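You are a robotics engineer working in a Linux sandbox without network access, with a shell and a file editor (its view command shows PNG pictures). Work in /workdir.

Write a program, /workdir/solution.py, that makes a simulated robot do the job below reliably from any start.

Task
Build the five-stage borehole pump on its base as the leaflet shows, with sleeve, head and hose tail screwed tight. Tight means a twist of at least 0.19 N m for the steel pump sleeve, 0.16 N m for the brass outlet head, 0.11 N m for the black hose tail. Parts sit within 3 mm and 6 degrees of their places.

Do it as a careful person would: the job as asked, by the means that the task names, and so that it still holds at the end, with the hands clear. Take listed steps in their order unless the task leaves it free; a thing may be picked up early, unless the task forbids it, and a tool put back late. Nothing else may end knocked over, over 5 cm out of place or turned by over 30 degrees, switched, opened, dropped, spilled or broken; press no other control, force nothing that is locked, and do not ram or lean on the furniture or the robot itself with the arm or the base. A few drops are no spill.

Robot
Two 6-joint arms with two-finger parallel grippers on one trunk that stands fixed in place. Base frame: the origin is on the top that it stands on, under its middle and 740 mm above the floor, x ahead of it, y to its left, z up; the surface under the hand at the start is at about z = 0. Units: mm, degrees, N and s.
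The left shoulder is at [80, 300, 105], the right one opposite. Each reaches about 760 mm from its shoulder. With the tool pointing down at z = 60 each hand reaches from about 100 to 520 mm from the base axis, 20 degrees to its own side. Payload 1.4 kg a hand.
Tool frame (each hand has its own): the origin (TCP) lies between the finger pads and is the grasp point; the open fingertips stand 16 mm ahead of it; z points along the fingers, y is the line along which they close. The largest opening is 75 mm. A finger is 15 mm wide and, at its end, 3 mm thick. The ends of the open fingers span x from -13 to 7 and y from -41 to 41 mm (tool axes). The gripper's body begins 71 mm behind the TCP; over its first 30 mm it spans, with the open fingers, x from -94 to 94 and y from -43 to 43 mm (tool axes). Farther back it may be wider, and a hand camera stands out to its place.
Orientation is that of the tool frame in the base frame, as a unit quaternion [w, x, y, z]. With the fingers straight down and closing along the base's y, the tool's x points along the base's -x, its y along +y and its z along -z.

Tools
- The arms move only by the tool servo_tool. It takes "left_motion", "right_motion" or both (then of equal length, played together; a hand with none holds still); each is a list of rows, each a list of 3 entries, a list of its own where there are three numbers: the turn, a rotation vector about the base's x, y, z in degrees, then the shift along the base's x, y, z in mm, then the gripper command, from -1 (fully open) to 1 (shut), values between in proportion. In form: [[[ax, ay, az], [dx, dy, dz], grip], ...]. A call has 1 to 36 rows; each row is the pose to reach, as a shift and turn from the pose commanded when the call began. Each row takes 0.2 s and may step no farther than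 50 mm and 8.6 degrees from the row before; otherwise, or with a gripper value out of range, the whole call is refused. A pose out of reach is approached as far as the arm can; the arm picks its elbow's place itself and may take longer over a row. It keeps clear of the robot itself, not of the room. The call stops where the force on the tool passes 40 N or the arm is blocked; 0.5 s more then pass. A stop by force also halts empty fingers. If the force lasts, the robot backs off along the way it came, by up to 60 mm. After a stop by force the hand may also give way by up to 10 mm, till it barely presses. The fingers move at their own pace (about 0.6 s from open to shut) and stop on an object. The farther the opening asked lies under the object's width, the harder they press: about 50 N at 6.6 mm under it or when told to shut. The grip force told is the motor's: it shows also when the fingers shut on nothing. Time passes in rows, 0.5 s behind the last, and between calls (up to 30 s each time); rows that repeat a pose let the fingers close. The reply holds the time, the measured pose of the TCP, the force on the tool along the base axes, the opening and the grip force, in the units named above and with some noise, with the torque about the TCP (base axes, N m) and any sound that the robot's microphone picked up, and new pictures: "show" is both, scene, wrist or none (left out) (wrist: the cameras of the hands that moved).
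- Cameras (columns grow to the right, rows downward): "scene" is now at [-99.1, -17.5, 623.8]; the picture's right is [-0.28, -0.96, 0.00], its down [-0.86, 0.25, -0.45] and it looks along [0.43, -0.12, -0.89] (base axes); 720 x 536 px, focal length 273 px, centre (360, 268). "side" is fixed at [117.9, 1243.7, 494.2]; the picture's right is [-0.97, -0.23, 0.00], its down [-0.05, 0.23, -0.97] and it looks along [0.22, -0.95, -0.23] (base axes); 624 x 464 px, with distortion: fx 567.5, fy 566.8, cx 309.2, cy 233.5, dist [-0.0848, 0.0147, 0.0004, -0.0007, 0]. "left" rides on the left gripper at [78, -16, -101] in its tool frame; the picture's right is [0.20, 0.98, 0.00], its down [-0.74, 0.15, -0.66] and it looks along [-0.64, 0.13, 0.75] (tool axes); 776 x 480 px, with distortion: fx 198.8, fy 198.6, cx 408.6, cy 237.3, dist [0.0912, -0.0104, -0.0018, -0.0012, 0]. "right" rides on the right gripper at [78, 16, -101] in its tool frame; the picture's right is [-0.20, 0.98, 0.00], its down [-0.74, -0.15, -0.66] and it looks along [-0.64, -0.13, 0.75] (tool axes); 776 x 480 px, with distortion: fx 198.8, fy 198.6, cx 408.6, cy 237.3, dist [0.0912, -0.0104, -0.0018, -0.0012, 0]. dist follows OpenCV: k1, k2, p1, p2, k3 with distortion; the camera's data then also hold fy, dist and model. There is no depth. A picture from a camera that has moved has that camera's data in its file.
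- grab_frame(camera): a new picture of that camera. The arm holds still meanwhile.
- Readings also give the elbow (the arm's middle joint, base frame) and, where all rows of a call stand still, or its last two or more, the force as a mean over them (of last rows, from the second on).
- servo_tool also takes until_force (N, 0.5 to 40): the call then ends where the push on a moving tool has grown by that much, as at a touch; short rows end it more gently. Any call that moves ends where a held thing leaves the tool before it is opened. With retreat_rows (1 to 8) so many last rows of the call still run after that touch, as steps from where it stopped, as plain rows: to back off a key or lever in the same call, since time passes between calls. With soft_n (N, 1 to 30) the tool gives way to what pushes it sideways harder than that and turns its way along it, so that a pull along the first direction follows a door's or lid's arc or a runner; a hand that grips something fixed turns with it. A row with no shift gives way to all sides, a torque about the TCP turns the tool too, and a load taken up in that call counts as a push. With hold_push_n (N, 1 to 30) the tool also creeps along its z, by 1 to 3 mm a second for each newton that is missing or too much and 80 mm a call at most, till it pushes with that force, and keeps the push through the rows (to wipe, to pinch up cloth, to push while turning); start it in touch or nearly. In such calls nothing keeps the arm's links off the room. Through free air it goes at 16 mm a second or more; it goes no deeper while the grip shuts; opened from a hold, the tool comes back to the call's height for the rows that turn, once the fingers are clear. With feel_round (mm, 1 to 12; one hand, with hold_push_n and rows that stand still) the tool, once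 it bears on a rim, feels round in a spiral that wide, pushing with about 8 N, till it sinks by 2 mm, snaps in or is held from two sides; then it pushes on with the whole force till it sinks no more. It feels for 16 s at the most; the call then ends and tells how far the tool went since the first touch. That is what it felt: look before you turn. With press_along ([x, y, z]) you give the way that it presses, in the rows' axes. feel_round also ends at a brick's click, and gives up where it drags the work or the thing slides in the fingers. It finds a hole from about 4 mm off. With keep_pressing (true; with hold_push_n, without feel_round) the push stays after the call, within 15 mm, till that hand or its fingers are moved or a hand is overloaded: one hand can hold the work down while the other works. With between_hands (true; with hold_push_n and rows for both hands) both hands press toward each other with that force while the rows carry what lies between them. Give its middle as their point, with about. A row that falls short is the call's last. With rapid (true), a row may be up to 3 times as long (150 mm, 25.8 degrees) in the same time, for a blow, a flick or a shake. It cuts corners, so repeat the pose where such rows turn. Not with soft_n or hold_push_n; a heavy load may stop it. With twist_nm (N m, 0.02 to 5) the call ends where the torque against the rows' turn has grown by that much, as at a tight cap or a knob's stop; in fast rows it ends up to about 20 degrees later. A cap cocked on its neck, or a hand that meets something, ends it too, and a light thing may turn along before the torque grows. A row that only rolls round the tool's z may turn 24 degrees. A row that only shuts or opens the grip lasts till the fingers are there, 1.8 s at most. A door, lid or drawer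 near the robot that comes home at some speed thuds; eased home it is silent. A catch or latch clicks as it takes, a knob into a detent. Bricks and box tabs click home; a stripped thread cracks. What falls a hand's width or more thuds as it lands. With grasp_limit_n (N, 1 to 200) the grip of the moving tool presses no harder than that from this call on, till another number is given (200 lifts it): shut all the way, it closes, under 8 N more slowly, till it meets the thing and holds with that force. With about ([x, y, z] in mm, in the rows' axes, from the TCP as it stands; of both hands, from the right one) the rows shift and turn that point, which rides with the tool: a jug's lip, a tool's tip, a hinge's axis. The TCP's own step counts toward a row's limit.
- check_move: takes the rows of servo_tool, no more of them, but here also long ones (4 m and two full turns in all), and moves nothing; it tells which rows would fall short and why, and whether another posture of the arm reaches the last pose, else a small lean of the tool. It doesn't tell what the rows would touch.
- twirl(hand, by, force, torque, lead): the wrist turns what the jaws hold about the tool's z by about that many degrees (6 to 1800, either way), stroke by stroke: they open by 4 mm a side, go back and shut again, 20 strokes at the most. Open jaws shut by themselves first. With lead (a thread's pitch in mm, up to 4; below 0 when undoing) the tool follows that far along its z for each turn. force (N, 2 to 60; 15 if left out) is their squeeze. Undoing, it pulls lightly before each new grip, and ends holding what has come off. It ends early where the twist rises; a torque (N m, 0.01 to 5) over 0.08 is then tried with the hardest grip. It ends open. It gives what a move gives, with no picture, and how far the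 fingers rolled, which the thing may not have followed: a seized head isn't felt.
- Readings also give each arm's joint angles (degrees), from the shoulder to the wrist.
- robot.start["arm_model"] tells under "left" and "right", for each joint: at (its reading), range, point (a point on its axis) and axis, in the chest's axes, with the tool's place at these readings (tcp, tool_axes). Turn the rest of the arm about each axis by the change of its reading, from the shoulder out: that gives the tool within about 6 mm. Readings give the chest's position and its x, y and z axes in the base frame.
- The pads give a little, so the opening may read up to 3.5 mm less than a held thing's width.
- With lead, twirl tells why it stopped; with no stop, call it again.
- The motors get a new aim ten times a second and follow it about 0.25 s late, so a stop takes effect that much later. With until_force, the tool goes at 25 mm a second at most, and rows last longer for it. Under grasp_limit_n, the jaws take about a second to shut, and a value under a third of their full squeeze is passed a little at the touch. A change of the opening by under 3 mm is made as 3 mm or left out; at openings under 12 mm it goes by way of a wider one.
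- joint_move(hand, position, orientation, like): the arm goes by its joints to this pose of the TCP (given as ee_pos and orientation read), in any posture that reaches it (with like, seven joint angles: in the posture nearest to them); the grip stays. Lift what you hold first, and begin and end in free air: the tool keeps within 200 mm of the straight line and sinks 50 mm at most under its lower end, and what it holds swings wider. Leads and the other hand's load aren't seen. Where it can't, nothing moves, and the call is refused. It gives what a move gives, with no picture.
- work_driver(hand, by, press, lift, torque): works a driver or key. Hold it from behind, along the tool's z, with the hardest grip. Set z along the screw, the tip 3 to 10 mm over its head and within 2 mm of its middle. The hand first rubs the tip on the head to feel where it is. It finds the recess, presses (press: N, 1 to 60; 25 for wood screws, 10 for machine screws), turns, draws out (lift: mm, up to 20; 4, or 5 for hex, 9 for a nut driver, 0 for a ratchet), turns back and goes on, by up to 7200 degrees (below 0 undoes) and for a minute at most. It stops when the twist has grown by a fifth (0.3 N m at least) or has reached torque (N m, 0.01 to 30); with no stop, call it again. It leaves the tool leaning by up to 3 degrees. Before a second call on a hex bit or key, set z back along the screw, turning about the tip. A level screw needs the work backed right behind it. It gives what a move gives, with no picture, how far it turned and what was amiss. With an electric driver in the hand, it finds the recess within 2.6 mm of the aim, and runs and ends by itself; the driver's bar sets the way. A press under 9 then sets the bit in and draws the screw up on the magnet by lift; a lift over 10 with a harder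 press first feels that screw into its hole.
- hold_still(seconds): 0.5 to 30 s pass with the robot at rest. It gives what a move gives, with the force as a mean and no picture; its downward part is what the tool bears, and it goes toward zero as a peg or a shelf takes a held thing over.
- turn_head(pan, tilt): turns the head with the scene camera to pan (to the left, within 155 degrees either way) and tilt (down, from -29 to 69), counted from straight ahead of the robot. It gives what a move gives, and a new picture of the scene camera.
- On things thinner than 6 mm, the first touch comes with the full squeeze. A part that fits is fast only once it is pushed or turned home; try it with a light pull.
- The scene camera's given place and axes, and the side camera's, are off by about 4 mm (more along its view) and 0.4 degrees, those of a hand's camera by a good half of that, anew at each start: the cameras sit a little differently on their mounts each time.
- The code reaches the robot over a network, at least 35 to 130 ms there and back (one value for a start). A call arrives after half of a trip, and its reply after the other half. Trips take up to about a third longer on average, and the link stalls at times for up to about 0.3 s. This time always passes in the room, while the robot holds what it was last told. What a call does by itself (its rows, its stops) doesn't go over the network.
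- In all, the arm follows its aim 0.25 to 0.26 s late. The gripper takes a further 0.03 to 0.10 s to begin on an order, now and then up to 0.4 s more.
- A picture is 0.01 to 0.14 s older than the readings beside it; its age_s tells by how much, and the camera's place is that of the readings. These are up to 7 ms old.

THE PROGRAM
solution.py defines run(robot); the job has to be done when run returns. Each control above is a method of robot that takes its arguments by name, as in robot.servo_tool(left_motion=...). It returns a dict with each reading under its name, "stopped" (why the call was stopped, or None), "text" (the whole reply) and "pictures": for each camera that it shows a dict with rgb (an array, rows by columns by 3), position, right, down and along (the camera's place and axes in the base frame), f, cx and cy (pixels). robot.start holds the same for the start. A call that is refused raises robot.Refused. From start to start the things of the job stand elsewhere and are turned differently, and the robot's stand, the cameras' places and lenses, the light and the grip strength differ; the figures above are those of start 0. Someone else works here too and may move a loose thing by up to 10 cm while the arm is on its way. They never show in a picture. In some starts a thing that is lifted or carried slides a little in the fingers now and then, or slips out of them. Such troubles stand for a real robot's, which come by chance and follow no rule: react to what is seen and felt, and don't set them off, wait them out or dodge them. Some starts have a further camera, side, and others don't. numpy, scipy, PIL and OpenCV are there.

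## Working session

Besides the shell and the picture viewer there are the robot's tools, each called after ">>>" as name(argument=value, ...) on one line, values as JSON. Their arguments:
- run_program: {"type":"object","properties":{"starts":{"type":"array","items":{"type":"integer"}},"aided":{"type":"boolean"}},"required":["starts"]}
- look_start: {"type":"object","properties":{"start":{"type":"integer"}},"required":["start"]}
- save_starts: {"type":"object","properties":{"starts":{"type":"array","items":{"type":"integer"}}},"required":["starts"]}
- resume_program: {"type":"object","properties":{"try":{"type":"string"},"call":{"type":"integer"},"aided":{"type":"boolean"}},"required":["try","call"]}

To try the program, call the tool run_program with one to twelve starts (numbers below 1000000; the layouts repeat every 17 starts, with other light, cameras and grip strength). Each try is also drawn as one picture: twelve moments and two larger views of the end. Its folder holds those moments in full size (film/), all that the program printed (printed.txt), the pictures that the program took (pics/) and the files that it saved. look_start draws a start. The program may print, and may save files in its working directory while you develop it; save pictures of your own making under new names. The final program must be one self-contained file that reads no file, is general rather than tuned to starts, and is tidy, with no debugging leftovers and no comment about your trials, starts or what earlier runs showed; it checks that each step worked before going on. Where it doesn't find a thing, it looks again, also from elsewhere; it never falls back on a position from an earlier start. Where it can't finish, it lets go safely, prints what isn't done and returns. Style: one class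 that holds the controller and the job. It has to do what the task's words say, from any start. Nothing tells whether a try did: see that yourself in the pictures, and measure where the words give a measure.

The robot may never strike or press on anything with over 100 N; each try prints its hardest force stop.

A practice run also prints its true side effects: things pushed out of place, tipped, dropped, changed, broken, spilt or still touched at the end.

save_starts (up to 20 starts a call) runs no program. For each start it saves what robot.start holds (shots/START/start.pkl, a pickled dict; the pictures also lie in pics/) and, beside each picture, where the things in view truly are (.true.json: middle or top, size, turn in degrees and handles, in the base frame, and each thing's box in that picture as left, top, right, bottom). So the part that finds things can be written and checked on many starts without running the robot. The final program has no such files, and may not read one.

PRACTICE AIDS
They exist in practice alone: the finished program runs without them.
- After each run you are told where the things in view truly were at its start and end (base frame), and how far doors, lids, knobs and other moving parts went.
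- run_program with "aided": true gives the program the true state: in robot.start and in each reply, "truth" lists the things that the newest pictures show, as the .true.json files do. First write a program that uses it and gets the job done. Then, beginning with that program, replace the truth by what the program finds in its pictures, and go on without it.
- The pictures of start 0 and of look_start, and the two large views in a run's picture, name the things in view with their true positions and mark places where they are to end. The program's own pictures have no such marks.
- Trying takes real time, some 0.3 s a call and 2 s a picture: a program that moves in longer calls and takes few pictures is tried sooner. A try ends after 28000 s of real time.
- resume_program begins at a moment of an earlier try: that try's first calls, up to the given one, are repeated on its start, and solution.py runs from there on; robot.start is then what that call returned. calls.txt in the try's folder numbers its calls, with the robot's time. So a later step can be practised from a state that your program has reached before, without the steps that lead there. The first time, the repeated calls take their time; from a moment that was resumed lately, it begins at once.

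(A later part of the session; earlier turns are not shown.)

```bash
cd /workdir; wc -l dev/src/*; cat dev/mk.sh; cat dev/src/a_geometry.py
```

```text
  233 dev/src/a_geometry.py
  277 dev/src/b_vision.py
  155 dev/src/c_arm.py
  776 dev/src/d_job.py
 1441 total
#!/bin/sh
# mk.sh [final | dev | EXPERIMENT.py]
cd /workdir/dev
cat src/a_*.py src/b_*.py src/c_*.py src/d_*.py > sol.py
case "$1" in
 final) cp sol.py ../solution.py;;
 dev) cat sol.py trail.py > ../solution.py;;
 "") ;;
 *) cat sol.py trail.py $1 > ../solution.py;;
esac
python3 -m py_compile sol.py ../solution.py
"""Builds the five-stage borehole pump with two arms, by model-based vision and gentle pushes."""
from functools import lru_cache
from types import SimpleNamespace

import cv2
import numpy as np
from scipy.optimize import least_squares
from scipy.spatial import cKDTree
from scipy.spatial.transform import Rotation

# ---------------------------------------------------------------- frames (mm, degrees)

UP = np.array([0.0, 0.0, 1.0])
inv = np.linalg.inv
norm = np.linalg.norm


def unit(vector):
    return vector / np.maximum(norm(vector, axis=-1, keepdims=True), 1e-9)


def rot(degrees):
    return cv2.Rodrigues(np.radians(np.asarray(degrees, float)))[0]


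def rotvec(matrix):
    return np.degrees(Rotation.from_matrix(matrix[:3, :3]).as_rotvec())


def pose(place=(0, 0, 0), axes=np.eye(3)):
    frame = np.eye(4)
    frame[:3, :3], frame[:3, 3] = axes, place
    return frame


def spun(degrees):
    return pose(axes=rot(UP * degrees))


def apply(frame, points):
    return np.asarray(points) @ frame[:3, :3].T + frame[:3, 3]


def nudged(frame, step):
    return pose(frame[:3, 3] + step[:3], rot(step[3:]) @ frame[:3, :3])


def offset(frame, start):
    """The shift and turn that nudge start onto frame."""
    return np.r_[frame[:3, 3] - start[:3, 3], rotvec(frame[:3, :3] @ start[:3, :3].T)]


def bearing(vector):
    return np.degrees(np.arctan2(vector[1], vector[0]))


def heading(degrees):
    return rot(UP * degrees)[:, 0]


def leaning(pitch):
    """Tool axes with the fingers down, tipped toward x by pitch."""
    return rot([0, -pitch, 0]) @ np.diag([-1.0, 1, -1])


def box(xs, ys, zs):
    return np.array([(x, y, z) for x in xs for y in ys for z in zs], float)


# ---------------------------------------------------------------- the parts

# Sections of the turned parts: radius, height, and whether that corner shows as an edge
# (1: always, 0: where it forms the silhouette, -1: never).
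PROFILES = {
    "base": ((0, 7.6, 0), (40, 7.6, 0), (40, 21.5, 0), (32, 21.6, 1), (32, 30.9, 1), (26, 30.9, 0),
             (26, 57.7, 0), (26.6, 57.7, 1), (26.6, 68.5, 0), (26.5, 70.4, 1), (0, 70.4, 0)),
    "shaft": ((0, 0, 0), (5.6, 0, 0), (5.6, 92.6, 0), (3.95, 94.6, 0), (3.95, 106.9, 1), (0, 106.9, 0)),
    "strainer": ((28.4, 0, 0), (30, 0, 1), (30, 30, 1), (28.2, 30, 1)),
    "impeller": ((5.8, 0, 0), (20, 0.8, 0), (21, 0.8, 1), (21, 8.4, 1), (10.9, 8.4, 1), (10.9, 4, 0), (8.4, 4, 0),
                 (8.4, 17.4, 1), (6.8, 18.8, 0), (5.5, 18.8, 0)),
    "diffuser": ((24.7, 0, 0), (27, 0, 1), (27, 17.5, 1), (25.4, 19, 0), (23.4, 19, 0), (23.4, 17, 0),
                 (11.5, 17, 0), (11.5, 19, 0), (9, 19, 1), (9, 12.7, 0), (24.5, 12.7, 0)),
    "spider": ((22.3, 0, -1), (27, 0, 1), (27, 10.7, 0), (26, 11.9, 0), (22, 11.9, 1)),
    "sleeve": ((28, 0, 1), (30, 0, 1), (30, 127, 1), (28, 127, 1)),
    "head": ((8, 0, 0), (27.2, 0, 1), (27.2, 9.7, 0), (30, 9.7, 1), (30, 18.9, 1), (21.1, 27, 1), (16.7, 27, 0),
             (16.7, 37, 0), (15.7, 38, 0), (14.3, 38, 1), (14.3, 27, 0), (8, 27, 0)),
    "valve": ((0, 0, 0), (12, 0, 0), (12.9, 3.7, 1), (12.8, 5.7, 0), (5.9, 5.7, 0), (5.9, 24.6, 0), (4.6, 26, 0),
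              (0, 26, 0)),
    "tail": ((17, 0, 0), (20.5, 0, 1), (20.5, 13, 0), (18.9, 16.4, 0), (9.9, 20, 0), (11.7, 22.4, -1), (10.5, 30, 0),
             (11.7, 30, -1), (10.2, 37.8, 0), (11.6, 37.8, -1), (9.9, 46, 0), (7.4, 46, 0), (7.4, 14, 0), (17, 11, 0)),
}

# Brightness, redness and yellowness against the bench's wood: lowest, highest, share of the outline.
COLOURS = {
    "strainer": ((-1.0, -0.15, -0.18), (0.4, -0.03, -0.05), 0.55),
    "impeller": ((-2, 0.27, 0.3), (1, 0.8, 2.2), 0.8),
    "diffuser": ((-0.8, -0.25, -0.29), (0.25, -0.13, -0.17), 0.75),
    "spider": ((0.2, -0.2, -0.2), (1, -0.07, -0.06), 0.45),
    "sleeve": ((-0.7, -0.19, -0.21), (0.9, -0.04, -0.05), 0.65),
    "head": ((-1.1, -0.1, 0.2), (0.8, 0.22, 1.2), 0.75),
    "valve": ((-1.2, 0.55, -0.12), (0.3, 1.4, 0.25), 0.7),
    "tail": ((-1.8, -0.2, -0.25), (-0.55, -0.04, -0.08), 0.75),
    "wood": ((-0.6, -0.04, -0.04), (0.35, 0.04, 0.04), 1),
}

WEIGHTS = {"strainer": 0.5, "sleeve": 2.0, "head": 4.0}  # N

SHAFT_FOOT = 70.4
SHAFT_TOP = 177.3
BARE_BASE = (("base", 0), ("shaft", SHAFT_FOOT))


def height(kind):
    return max(z for _, z, _ in PROFILES[kind])


def radius(kind):
    return max(r for r, _, _ in PROFILES[kind])


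def middle(kind, frame):
    return apply(frame, UP * height(kind) / 2)


def resting(kind, spot, lie):
    """A part's frame on the bench. lie is "up", "down", or the bearing of its axis when on its side."""
    if lie == "up":
        return pose((*spot[:2], 0))
    if lie == "down":
        return pose((*spot[:2], height(kind)), rot([180, 0, 0]))
    return pose((*spot[:2], radius(kind)), rot(UP * lie) @ rot([0, 90, 0])) @ pose(-UP * height(kind) / 2)


def rims(kind, frame):
    turn = np.linspace(0, 2 * np.pi, 24, endpoint=False)
    return apply(frame, [np.c_[r * np.cos(turn), r * np.sin(turn), 0 * turn + z] for r, z, _ in PROFILES[kind]])


@lru_cache(None)
def section(kind):
    """The part's section as a mask of 0.1 mm cells, a little shrunk."""
    corners = np.array(PROFILES[kind])[:, :2]
    grid = np.zeros((int(height(kind) * 10) + 41, int(radius(kind) * 10) + 21), np.uint8)
    cv2.fillPoly(grid, [np.round(corners * 10 + [0, 20]).astype(np.int32)], 1)
    return cv2.erode(grid, np.ones((5, 5), np.uint8))


def covered(kind, points, eye):
    """Which of the points the part hides from the eye, all in the part's frame."""
    grid = section(kind)
    ray = unit(eye - points)
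    half = np.array([grid.shape[1], grid.shape[1], grid.shape[0] / 2]) / 10
    slabs = (np.array([-half, half])[:, None] + UP * (half[2] - 2) - points) / np.where(abs(ray) < 1e-6, 1e-6, ray)
    near = np.maximum(slabs.min(0).max(1), 0)
    far = np.minimum(slabs.max(0).min(1), norm(eye - points, axis=1))
    steps = (near[:, None] + (far - near)[:, None] * np.linspace(0, 1, 80) ** 1.3).astype(np.float32)
    x, y, z = (10 * points.T).astype(np.float32)[..., None] + steps * (10 * ray.T).astype(np.float32)[..., None]
    return cv2.remap(grid, np.sqrt(x * x + y * y), z + 20, cv2.INTER_NEAREST).any(1) & (far > near)


def strokes(corners, spacing):
    """Points along a polyline, each followed by its tangent."""
    corners, rows = np.array(corners, float), []
    for first, last in zip(corners, corners[1:]):
        count = max(1, int(norm(last - first) / spacing))
        share = (np.arange(count)[:, None] + 0.5) / count
        rows.append(np.c_[first + share * (last - first), unit(last - first) + 0 * share])
    return np.vstack(rows)


def circle(centre, size, spacing, start=0.0):
    turn = start + np.linspace(0, 2 * np.pi, max(8, int(2 * np.pi * size / spacing)), endpoint=False)
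    out = np.c_[np.cos(turn), np.sin(turn), 0 * turn]
    return np.c_[centre + size * out, np.cross(UP, out)]


def outline(kind, eye, spacing):
    """Points and tangents of a part's rims and flanks, as seen from the eye."""
    profile, rows = PROFILES[kind], []
    toward, away = np.arctan2(eye[1], eye[0]), max(np.hypot(eye[0], eye[1]), 1e-6)
    for (r, z, shows), (r2, z2, _) in zip(profile, profile[1:]):
        grazing = (r + (r2 - r) * (eye[2] - z) / (z2 - z)) / away if z2 - z > 2.5 and r > 0 else 2
        for side in (-1, 1) if abs(grazing) < 1 else ():
            out = heading(np.degrees(toward + side * np.arccos(grazing)))
            rows.append(strokes([out * r + UP * z, out * r2 + UP * z2], spacing))
    corners = np.array(profile)[:, :2]
    for (r, z, shows), before, after in zip(profile, np.roll(corners, 1, 0), np.roll(corners, -1, 0)):
        (dr, dz), (dr2, dz2) = (r, z) - before, after - (r, z)
        if shows > 0 or shows == 0 and r > 0 and dr * dz2 > dz * dr2:
            ring = circle(UP * z, r, spacing, toward)
            out, up = ring[:, :2] @ eye[:2] / r - r, eye[2] - z
            rows.append(ring if shows else ring[(out * dz - up * dr) * (out * dz2 - up * dr2) < 0])
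    if kind == "base":
        rows += plate_outline(eye, spacing)
    return np.vstack(rows)


def plate_outline(eye, spacing):
    """The base's square plate with its label and four washers."""
    label = [(-52, 37.2, 7.5), (-44.5, 37.2, 7.5), (-44.5, -37.2, 7.5), (-52, -37.2, 7.5)]
    rows = [strokes(label + label[:1], spacing)]
    square = np.array([(1, 1, 0), (-1, 1, 0), (-1, -1, 0), (1, -1, 0)])
    for first, last in zip(square, np.roll(square, -1, 0)):
        level = UP * (0 if (first + last) @ eye / 2 > 57.5 else 7.5)
        rows.append(strokes([first * 57.5 + level, last * 57.5 + level], spacing))
        centre = first * 48 + UP * 8
        washer = circle(centre, 7.05, spacing)
        rows.append(washer[(washer[:, :2] - centre[:2]) @ unit((eye - centre)[:2]) > -2])
    return rows


def shape(shown, hiding=()):
    """An edge model of parts on one axis, each given as (kind, height of its foot)."""
    return SimpleNamespace(shown=tuple(shown), hiding=tuple(shown) + tuple(hiding), fixed=None)


def lone(kind):
    return shape([(kind, 0)])


def edges(model, view, frame):
    """The model's visible edge points and their tangents, in its own frame."""
    if model.fixed is not None:
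        return model.fixed
    eye = apply(inv(frame), view.frame[:3, 3])
    spacing = 2 * norm(eye) / view.focal[0]
    rows = np.vstack([outline(kind, eye - UP * z, spacing) + [0, 0, z, 0, 0, 0] for kind, z in model.shown])
    seen = np.ones(len(rows), bool)
    for kind, z in model.hiding:
        seen &= ~covered(kind, rows[:, :3] - UP * z, eye - UP * z)
    return rows[seen]
```

```bash
cd /workdir; cat dev/src/b_vision.py
```

```text
# ---------------------------------------------------------------- pictures


def make_view(picture, frame=None):
    if frame is None:
        axes = np.array([picture["right"], picture["down"], picture["along"]], float).T
        frame = pose(picture["position"], Rotation.from_matrix(axes).as_matrix())
    rgb = np.asarray(picture["rgb"], np.float32)
    dist = picture.get("dist")
    return SimpleNamespace(rgb=rgb, frame=frame, hidden=np.zeros(rgb.shape[:2], np.uint8), tones=None, field=None,
                           focal=np.array([picture["f"], picture.get("fy") or picture["f"]]),
                           centre=np.array([picture["cx"], picture["cy"]]),
                           dist=np.zeros(5) if dist is None else np.array(dist, float))


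def project(view, points):
    local = (np.asarray(points, float) - view.frame[:3, 3]) @ view.frame[:3, :3]
    depth = np.maximum(local[..., 2], 1.0)
    x, y = local[..., 0] / depth, local[..., 1] / depth
    k1, k2, p1, p2, k3 = view.dist
    r2 = np.minimum(x * x + y * y, 6.0)
    gain = 1 + r2 * (k1 + r2 * (k2 + r2 * k3)) + np.clip(2 * (p1 * y + p2 * x), -0.05, 0.05)
    return np.stack([x * gain + p2 * r2, y * gain + p1 * r2], -1) * view.focal + view.centre


def rays(view, pixels):
    matrix = np.array([[view.focal[0], 0, view.centre[0]], [0, view.focal[1], view.centre[1]], [0, 0, 1]])
    flat = cv2.undistortPointsIter(np.asarray(pixels, float).reshape(-1, 1, 2), matrix, view.dist, None, None,
                                   (cv2.TERM_CRITERIA_COUNT, 20, 0))[:, 0]
    return (np.c_[flat, np.ones(len(flat))] @ view.frame[:3, :3].T).reshape(np.shape(pixels)[:-1] + (3,))


def on_level(view, pixels, level):
    ray = rays(view, pixels)
    return view.frame[:3, 3] + ray * (level - view.frame[2, 3]) / np.minimum(ray[..., 2:], -1e-3)


def sample(image, pixels):
    flat = np.asarray(pixels, np.float32).reshape(len(pixels), -1, 2)
    values = cv2.remap(image, flat, None, cv2.INTER_CUBIC, borderMode=cv2.BORDER_REPLICATE)
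    return values.reshape(np.shape(pixels)[:-1] + image.shape[2:])


def cut(image, corner, size):
    """A window of the image, black where it overhangs."""
    shift = np.array([[1.0, 0, -corner[0]], [0, 1, -corner[1]]])
    return cv2.warpAffine(image, shift, tuple(map(int, size)), flags=cv2.INTER_NEAREST)


def visible(view, pixels):
    rows, columns = view.hidden.shape
    cells = np.clip(np.round(pixels).astype(int), 0, [columns - 1, rows - 1])
    inside = (pixels > 4).all(-1) & (pixels < [columns - 5, rows - 5]).all(-1)
    return inside & (view.hidden[cells[..., 1], cells[..., 0]] == 0)


def paint(mask, view, points, margin=0, corner=(0, 0), value=1):
    """Fills the picture of the points' convex hull, and margin pixels round it."""
    points = points[apply(inv(view.frame), points)[:, 2] > 5]
    if len(points) > 2:
        hull = cv2.convexHull(np.round(np.clip(project(view, points) - corner, -9999, 9999)).astype(np.int32))
        cv2.fillConvexPoly(mask, hull, value)
        if margin:
            cv2.polylines(mask, [hull], True, value, 2 * margin)


def paint_part(mask, view, kind, frame, margin=0, corner=(0, 0), value=1):
    rings = rims(kind, frame)
    for pair in zip(rings, rings[1:]):
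        paint(mask, view, np.vstack(pair), margin, corner, value)


def tones(view):
    """Brightness, redness and yellowness of each pixel, as log ratios to the bench's wood."""
    if view.tones is None:
        log = np.log(view.rgb + 8)
        raw = np.dstack([log.mean(2), log[..., 0] - log[..., 1], log[..., 1] - log[..., 2]])
        pixels = project(view, np.mgrid[100:600:10, -560:500:10, 0:1].reshape(3, -1).T)
        pixels = pixels[visible(view, pixels)]
        seen = sample(raw, pixels) if len(pixels) > 50 else raw[::9, ::9].reshape(-1, 3)
        wood = np.array([4.8, 0.19, 0.2])
        for band in (0.09, 0.06, 0.04):
            like = (abs(seen - wood)[:, 1:] < band).all(1)
            wood = np.median(seen[like], 0) if like.sum() > 10 else wood
        view.tones = raw - wood.astype(np.float32)
    return view.tones


def coloured(view, kind):
    low, high = np.array(COLOURS[kind][:2], np.float32)
    beyond = np.maximum(np.maximum(low - tones(view), tones(view) - high), 0) / np.float32([0.1, 0.02, 0.02])
    return np.exp(-(beyond ** 2).sum(2))


def direction_code(double):
    return np.stack([double.real, double.imag, (double ** 2).real, (double ** 2).imag], -1).astype(np.float32) / 2 ** 0.5


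def edge_field(view):
    """The picture's thin edges, each with its direction coded in four channels."""
    if view.field is None:
        image = cv2.GaussianBlur(tones(view) * np.float32([1, 1.5, 1.5]), (0, 0), 0.6)
        dx, dy = (cv2.Scharr(image, -1, *order, scale=1 / 32) for order in ((1, 0), (0, 1)))
        double = (dx * dx - dy * dy).sum(2) + 2j * (dx * dy).sum(2)
        power = abs(double) + 1e-9
        rows, columns = np.indices(power.shape, np.float32)
        across = np.sqrt(double / power).astype(np.complex64)
        beside = np.maximum(*(cv2.remap(power, columns + side * across.real, rows + side * across.imag, cv2.INTER_LINEAR)
                              for side in (-1, 1)))
        strength = power / (power + 0.035 ** 2) * np.minimum(power / (beside + 1e-9), 1) ** 2 * (view.hidden == 0)
        view.field = cv2.GaussianBlur(direction_code(double / power) * strength[..., None], (0, 0), 0.6)
    return view.field


# ---------------------------------------------------------------- fitting models to pictures


def in_picture(view, rows, frame):
    """Of the edge points that the view shows: places, pixels and normals."""
    points = apply(frame, rows[:, :3])
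    pixels = project(view, points)
    along = unit(project(view, points + 0.05 * rows[:, 3:] @ frame[:3, :3].T) - pixels)
    shown = visible(view, pixels)
    return points[shown], pixels[shown], along[shown][:, ::-1] * [1, -1]


def nearest_edges(view, pixels, normals, reach):
    """How far along each normal the best colour edge lies, and how clear it is (0 to 1)."""
    offsets = np.arange(-np.ceil(reach) - 1, np.ceil(reach) + 1.1, 0.5)
    along = normals[:, ::-1] * [1, -1]
    spots = (pixels[:, None, None] + offsets[:, None, None] * normals[:, None, None]
             + np.array([-1, 0, 1])[:, None] * along[:, None, None])
    colours = sample(view.rgb, spots).mean(2)
    change = colours[:, 2:] - colours[:, :-2]
    grey = change.mean(2, keepdims=True)
    slope = np.sqrt(grey[..., 0] ** 2 + 2 * ((change - grey) ** 2).sum(2))
    left, mid, right = slope[:, :-2], slope[:, 1:-1], slope[:, 2:]
    place = offsets[2:-2] + 0.25 * np.clip((right - left) / np.maximum(2 * mid - left - right, 1e-6), -1, 1)
    clear = mid ** 2 / (mid ** 2 + 8.0 ** 2) * ((mid >= left) & (mid > right))
    best = np.argmax(clear * mid ** 0.3 * np.exp(-(place / reach) ** 2), 1)
    index = np.arange(len(pixels))
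    return place[index, best], clear[index, best]


def fit(view, model, frame, prior, slack, reaches=(2.5, 2, 1.5, 1.5)):
    """Moves a model's frame till its edges lie on the picture's. slack: its likely offset from prior, per axis."""
    stiff = np.diag(1 / np.array(slack, float) ** 2)
    for k, reach in enumerate(reaches):
        if k % 2 == 0:
            rows = edges(model, view, frame)
        points, pixels, normals = in_picture(view, rows, frame)
        if len(points) < 8:
            return SimpleNamespace(frame=prior, score=0.0, weight=stiff, loose=np.eye(6))
        gap, clear = nearest_edges(view, pixels, normals, reach)
        pull = ((project(view, points + 0.01 * np.eye(3)[:, None]) - pixels) * normals).sum(2).T / 0.01
        slopes = np.c_[pull, np.radians(np.cross(points - frame[:3, 3], pull))]
        drift, step = offset(frame, prior), np.zeros(6)
        for width in (1.0, 0.7, 0.5, 0.5):
            trust = 2 * clear / (1 + ((gap - slopes @ step) / (width * reach)) ** 2) ** 2
            weight = slopes.T @ (trust[:, None] * slopes) + stiff
            step = np.linalg.solve(weight, slopes.T @ (trust * gap) - stiff @ drift)
        frame = nudged(frame, step)
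    score = np.sum(clear * np.exp(-((gap - slopes @ step) / 0.8) ** 2)) / max(len(gap), min(0.3 * len(rows), 60))
    loose = np.linalg.cholesky(inv(slopes.T @ slopes / len(gap) + 2 * stiff))
    return SimpleNamespace(frame=frame, score=score, weight=weight, loose=loose)


def match_map(view, model, frame, reach):
    """How well the model's edges match for each shift in the picture, up to reach pixels."""
    rows = edges(model, view, frame)
    _, pixels, normals = in_picture(view, rows, frame)
    if len(pixels) < 8:
        return np.zeros((2 * reach + 1, 2 * reach + 1), np.float32)
    cells = np.round(pixels).astype(int)
    corner, size = cells.min(0), np.ptp(cells, axis=0) + 1
    stencil = np.zeros((size[1], size[0], 4), np.float32)
    np.add.at(stencil, tuple((cells - corner).T[::-1]), direction_code((normals @ [1, 1j]) ** 2))
    window = cut(edge_field(view), corner - reach, size + 2 * reach)
    return cv2.matchTemplate(window, stencil, cv2.TM_CCORR) / max(len(pixels), 0.6 * len(rows))


def find(view, model, prior, slack, turns=(np.zeros(3),), tries=4):
    """Searches round the prior frame for a model and fits the best matches."""
    anchor = edges(model, view, prior)[:, :3].mean(0)
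    eye, sight = view.frame[:3, 3], apply(prior, anchor) - view.frame[:3, 3]
    far, spread = norm(sight), 2.5 * max(slack[:3])
    reach = int(spread / far * view.focal[0] * 1.2) + 2
    depths = 0 if slack[2] < 1 else min(int(spread / far / 0.025), 5)
    trials = []
    for turn in turns:
        for depth in np.arange(-depths, depths + 1) * 0.025:
            trial = pose(sight * depth) @ nudged(prior, np.r_[0, 0, 0, turn])
            _, score, _, place = cv2.minMaxLoc(match_map(view, model, trial, reach))
            spot = apply(trial, anchor)
            ray = unit(rays(view, project(view, spot) + place - reach))
            length = (spot - eye)[2] / ray[2] if slack[2] < 1 else norm(spot - eye)
            trials.append((score, pose(eye + ray * length - spot) @ trial))
    trials.sort(key=lambda trial: -trial[0])

    def merit(found):
        return found.score - 0.004 * np.sum((offset(found.frame, prior) / slack) ** 2)

    best = max((fit(view, model, frame, prior, slack) for _, frame in trials[:3] + [(0, prior)]), key=merit)
    chance = np.random.default_rng(0)
    for _ in range(tries):  # parallel edges can trap a fit, so start again a few pixels off
        start = nudged(best.frame, best.loose @ chance.normal(size=6) * chance.uniform(0.5, 1.3))
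        best = max(best, fit(view, model, start, prior, slack, (4, 3, 2, 1.5, 1.5)), key=merit)
    return best


def find_base(view):
    """The pump's base in a scene picture, or None."""
    brass = cv2.blur(coloured(view, "head"), (7, 7)) > 0.5
    _, _, stats, centres = cv2.connectedComponentsWithStats(brass.astype(np.uint8))
    spots = [on_level(view, centre, 55) * [1, 1, 0] for centre in centres[1:][stats[1:, 4] > 40]]
    yaws = UP * np.arange(-20, 21, 5)[:, None]
    found = [find(view, shape(BARE_BASE), pose(spot), [12, 12, 0.1, 0.1, 0.1, 10], yaws)
             for spot in spots if 150 < spot[0] < 560 and abs(spot[1]) < 450]
    best = max(found, key=lambda result: result.score, default=None)
    return best.frame if best and best.score > 0.4 else None


def bare_wood(view):
    """Where the picture shows the bench's top, without specks of like colour elsewhere."""
    wood = (cv2.blur(coloured(view, "wood"), (3, 3)) > 0.4) & (view.hidden == 0)
    _, labels, stats, _ = cv2.connectedComponentsWithStats(wood.astype(np.uint8))
    return wood & (stats[labels, 4] > 400)


def find_furniture(view):
    """A mask of the big things round the bench in a scene picture, and posts along their fronts."""
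    size = int(0.135 * view.focal[0]) | 1
    other = ~bare_wood(view) & (view.hidden == 0)
    big = cv2.morphologyEx(other.astype(np.uint8), cv2.MORPH_OPEN, np.ones((size, size), np.uint8))
    rows, columns = np.nonzero((big[:-1] > big[1:]) & (np.arange(big.shape[1]) % 6 == 0))
    fronts = on_level(view, np.c_[columns, rows], 0) if len(rows) else np.zeros((0, 3))
    return big, [(x + 30, y, 25, 260) for x, y, _ in fronts if 250 < x < 850 and abs(y) < 750]


def colour_map(view, kind, colour, clutter, frame, reach):
    """The part's colour inside its outline less the clutter round it, for each shift."""
    pixels = np.clip(project(view, rims(kind, frame).reshape(-1, 3)), -100, 900)
    corner, size = pixels.min(0).astype(int) - 8, np.ptp(pixels, axis=0).astype(int) + 18
    inside = np.zeros(size[::-1], np.uint8)
    paint_part(inside, view, kind, frame, corner=corner)
    rim = cv2.dilate(inside, np.ones((13, 13), np.uint8)) - cv2.dilate(inside, np.ones((5, 5), np.uint8))
    within, around = (cv2.matchTemplate(cut(image, corner - reach, size + 2 * reach),
                                        np.float32(mask / max(mask.sum(), 1)), cv2.TM_CCORR)
                      for image, mask in ((colour, inside), (clutter, rim)))
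    return np.minimum(within / COLOURS[kind][2], 1) - 1.5 * np.maximum(around - 0.25, 0)


def spot_parts(view, kind, lies, region, clutter):
    """Likely parts of this kind on the bench, within a region of the picture."""
    colour = coloured(view, kind) * (view.hidden == 0) * (1 - 0.7 * coloured(view, "wood"))
    size = int(1.2 * radius(kind) * view.focal[0] / view.frame[2, 3]) | 1
    share = cv2.blur(colour, (size, size)) * region * (cv2.blur(clutter, (4 * size + 1,) * 2) < 0.75)
    found = []
    for _ in range(20):
        _, most, _, pixel = cv2.minMaxLoc(share)
        if most < 0.33 * COLOURS[kind][2]:
            break
        cv2.circle(share, pixel, size + 1, 0, -1)
        reach, trials = int(size * max(1, height(kind) / radius(kind) / 2)) + 2, []
        for lie in lies:
            level = middle(kind, resting(kind, (0, 0), lie))[2]
            frame = resting(kind, on_level(view, pixel, level), lie)
            scores = colour_map(view, kind, colour, clutter, frame, reach)
            scores += 1.5 * match_map(view, lone(kind), frame, reach)
            _, score, _, place = cv2.minMaxLoc(scores)
            frame = resting(kind, on_level(view, np.add(pixel, place) - reach, level), lie)
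            trials.append(SimpleNamespace(kind=kind, frame=frame, lie=lie, score=score))
        found.append(max(trials, key=lambda trial: trial.score))
        paint_part(share, view, kind, found[-1].frame, value=0)
    return found
```

```bash
cd /workdir; cat dev/src/c_arm.py
```

```text
# ---------------------------------------------------------------- the arms

FRICTION_LAG = np.array([0.36, 0.06, 0.97, 1.08, 0.75, 0.64])  # degrees that each unloaded joint trails its command
STIFFNESS = np.radians([80, 80, 80, 10, 10, 10]) * 1000  # N mm a degree
PARKED = np.array([-15.0, -45, 100, 55, 90, 0])
PAD = np.array([1.0, 0, 8])  # where the pads take hold, in the tool frame
FULL_OPENING = 75.0

# A finger's outline as the hand's camera sees it: x, thickness, z.
FINGER_EDGE = np.array([(-30.7, 0.6, -16), (-15.2, -0.2, 2.1), (-3.9, -0.2, 14.2), (5.9, 0, 14.7),
                        (6.9, 2.3, 14.3), (7.05, 7.1, -12.8), (7.2, 12.05, -25.3)])
FINGER_KNEE = np.vstack([box([7.2], [0, 7.2], [-13]), box([-31], [0, 7.2], [-16])])
FINGER_BLOCKS = (np.vstack([box([7, -4], [0, 2.5], [14.7]), box([-15], [0], [2]), FINGER_KNEE]),
                 np.vstack([FINGER_KNEE, box([7.5, -45], [0, 24], [-50]), box([7.5, -94], [0, 24], [-62])]))
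BODY_BLOCKS = (box([-94, -48, -2], [-68, -23, 23, 68], [-62, -100]), box([-74, -14], [-30, 30], [-100, -150, -200]))


def make_arm(name, start):
    model = start["arm_model"][name]
    chest = pose(start["chest position"], Rotation.from_matrix(np.transpose(start["chest axes"])).as_matrix())
    real = norm(model["axis"], axis=1) > 0.5
    tool = pose(model["tcp"], Rotation.from_matrix(np.transpose(model["tool_axes"])).as_matrix())
    arm = SimpleNamespace(name=name, real=real, zero=np.array(model["at"])[real], tool=chest @ tool,
                          limits=np.array(model["range"])[real], points=apply(chest, np.array(model["point"])[real]),
                          axes=unit(np.array(model["axis"])[real]) @ chest[:3, :3].T,
                          offsets=np.zeros(6), shift=np.zeros(3), sights=[],
                          local=np.zeros(3), grip=-1.0, held=None)
    read_arm(arm, start)
    arm.aim = arm.joints.copy()
    arm.mount = inv(chain(arm, arm.joints)[0]) @ make_view(start["pictures"][name]).frame
    return arm


def read_arm(arm, reply):
    """Takes the joint angles from the tool's pose, which is told more finely than they are."""
    angles = np.array(reply[arm.name + "_joint angles"])[arm.real]
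    axes = Rotation.from_quat(np.roll(reply[arm.name + "_orientation"], -1)).as_matrix()
    exact = solve(arm, pose(reply[arm.name + "_ee_pos"], axes), angles)
    arm.joints = angles if exact is None or abs(exact - angles).max() > 1 else exact
    arm.opening = reply[arm.name + "_opening"]
    arm.force, arm.moment = np.array(reply[arm.name + "_force"]), np.array(reply[arm.name + "_moment"])


def chain(arm, joints):
    """The tool's frame, and each joint's place and axis, by the arm's own model."""
    frame, places, axes = np.eye(4), [], []
    for point, axis, turn in zip(arm.points, arm.axes, joints - arm.zero):
        places.append(frame[:3, :3] @ point + frame[:3, 3])
        axes.append(frame[:3, :3] @ axis)
        turned = rot(axis * turn)
        frame = frame @ pose(point - turned @ point, turned)
    return frame @ arm.tool, np.array(places), np.array(axes)


def solve(arm, target, joints):
    for _ in range(20):
        tool, places, axes = chain(arm, joints)
        error = np.r_[target[:3, 3] - tool[:3, 3], 200 * cv2.Rodrigues(target[:3, :3] @ tool[:3, :3].T)[0][:, 0]]
        if norm(error) < 0.03:
            return joints
        slopes = np.c_[np.cross(axes, tool[:3, 3] - places), 200 * axes].T
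        step = np.degrees(np.linalg.solve(slopes.T @ slopes + 25 * np.eye(6), slopes.T @ error))
        joints = joints + step * min(1, 30 / abs(step).max())
    return None


def tool_at(arm, joints=None):
    """Where the tool truly is at these readings."""
    return pose(arm.shift + arm.local) @ chain(arm, (arm.joints if joints is None else joints) + arm.offsets)[0]


def joints_for(arm, target, near=None, margin=4.0):
    """The readings at which the tool is truly at the target, or None if it is out of reach."""
    if near is None:
        wrist = apply(target, (-44, 0, -166)) - arm.points[0]
        if not 60 < norm(wrist[:2]) < 600:
            return None
        near = np.array([bearing(wrist) * np.sign(arm.axes[0][2]), 10, 100, 30, 90, 0])
    joints = solve(arm, pose(-arm.shift - arm.local) @ target, near + arm.offsets)
    if joints is None:
        return None
    joints = joints - arm.offsets
    inside = (joints > arm.limits[:, 0] + margin).all() and (joints < arm.limits[:, 1] - margin).all()
    return joints if inside and joints[2] > 20 + margin else None


def command_for(arm, joints, sense, push=0.0):
    """The command that leaves the joints here, after moving in that sense, with the tool pushing down by push (N)."""
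    tool, places, axes = chain(arm, joints)
    lag = FRICTION_LAG + [0, 0.003 * norm((places[4] - places[1])[:2]), 0, 0, 0, 0]
    weight = WEIGHTS.get(arm.held.kind, 0) if arm.held else 0
    return joints + lag * sense + np.cross(axes, tool[:3, 3] - places)[:, 2] * (weight - push) / STIFFNESS


def calibrate(arm):
    """Fits the joints' offsets to where the hand's camera was found to be."""
    def misfit(guess):
        arm.offsets, arm.shift = guess[:6], np.r_[guess[6:], 0]
        errors = [root @ offset(seen, tool_at(arm, joints) @ arm.mount @ anchor)
                  for joints, anchor, seen, root in arm.sights]
        return np.r_[np.concatenate(errors), guess / [1.5, 1.5, 1.5, 4, 4, 4, 10, 10]]

    misfit(least_squares(misfit, np.r_[arm.offsets, arm.shift[:2]], loss="soft_l1", f_scale=2).x)


def hand_blocks(arm, opening):
    """Convex blocks that make up the hand, in the tool frame; the camera and its stalk come last."""
    fingers = [block * [1, side, 1] + [0, side * opening / 2, 0] for block in FINGER_BLOCKS for side in (-1, 1)]
    camera = apply(arm.mount, box([-14, 14], [-14, 14], [-32, 4]))
    stalk = np.vstack([apply(arm.mount, box([-6, 6], [-6, 6], [-20])), box([-20], [-8, 8], [-135, -115])])
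    return fingers + list(BODY_BLOCKS) + [camera, stalk]


def link_blocks(arm):
    """Blocks round the arm's foot and links, in the base frame."""
    places = chain(arm, arm.joints + arm.offsets)[1] + arm.shift
    ball = 48 * unit(box([-1, 0, 1], [-1, 0, 1], [-1, 0, 1]))
    foot = places[0] * [1, 1, 0]
    links = [np.vstack([first + ball, last + ball]) for first, last in zip(places, places[1:])]
    return links + [foot + box([-42, 42], [-105, 105], [0, 20])]


def arm_points(arm, joints, opening):
    """Points on the hand, on what it holds and on the links."""
    tool, places, _ = chain(arm, joints + arm.offsets)
    points = [apply(tool, hand_points(arm, opening))]
    spine = [*np.linspace(places[2], places[3], 4), places[4]]
    points += [place + 45 * np.vstack([np.eye(3), -np.eye(3)]) for place in spine]
    if arm.held:
        points.append(rims(arm.held.kind, tool @ arm.held.frame)[:, ::3].reshape(-1, 3))
    return np.vstack(points) + arm.shift


def filled(block):
    """The block's corners and points between them."""
    return np.vstack([block[:, None] * share + block * (1 - share) for share in (0, 0.25, 0.5)]).reshape(-1, 3)


@lru_cache(None)
def sparse(corners):
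    points = filled(np.reshape(corners, (-1, 3)))
    return np.vstack([np.reshape(corners, (-1, 3)), points[np.unique(points // 22, axis=0, return_index=True)[1]]])


def hand_points(arm, opening):
    return np.vstack([sparse(tuple(block.ravel())) for block in hand_blocks(arm, round(opening))])


def clearance(points, posts):
    """The least gap between the points and upright posts, given as x, y, radius, top."""
    beside = norm(points[:, None, :2] - posts[:, :2], axis=2) - posts[:, 2]
    above = points[:, 2:] - posts[:, 3]
    return np.where((beside > 0) & (above > 0), np.hypot(beside, above), np.maximum(beside, above)).min()
```

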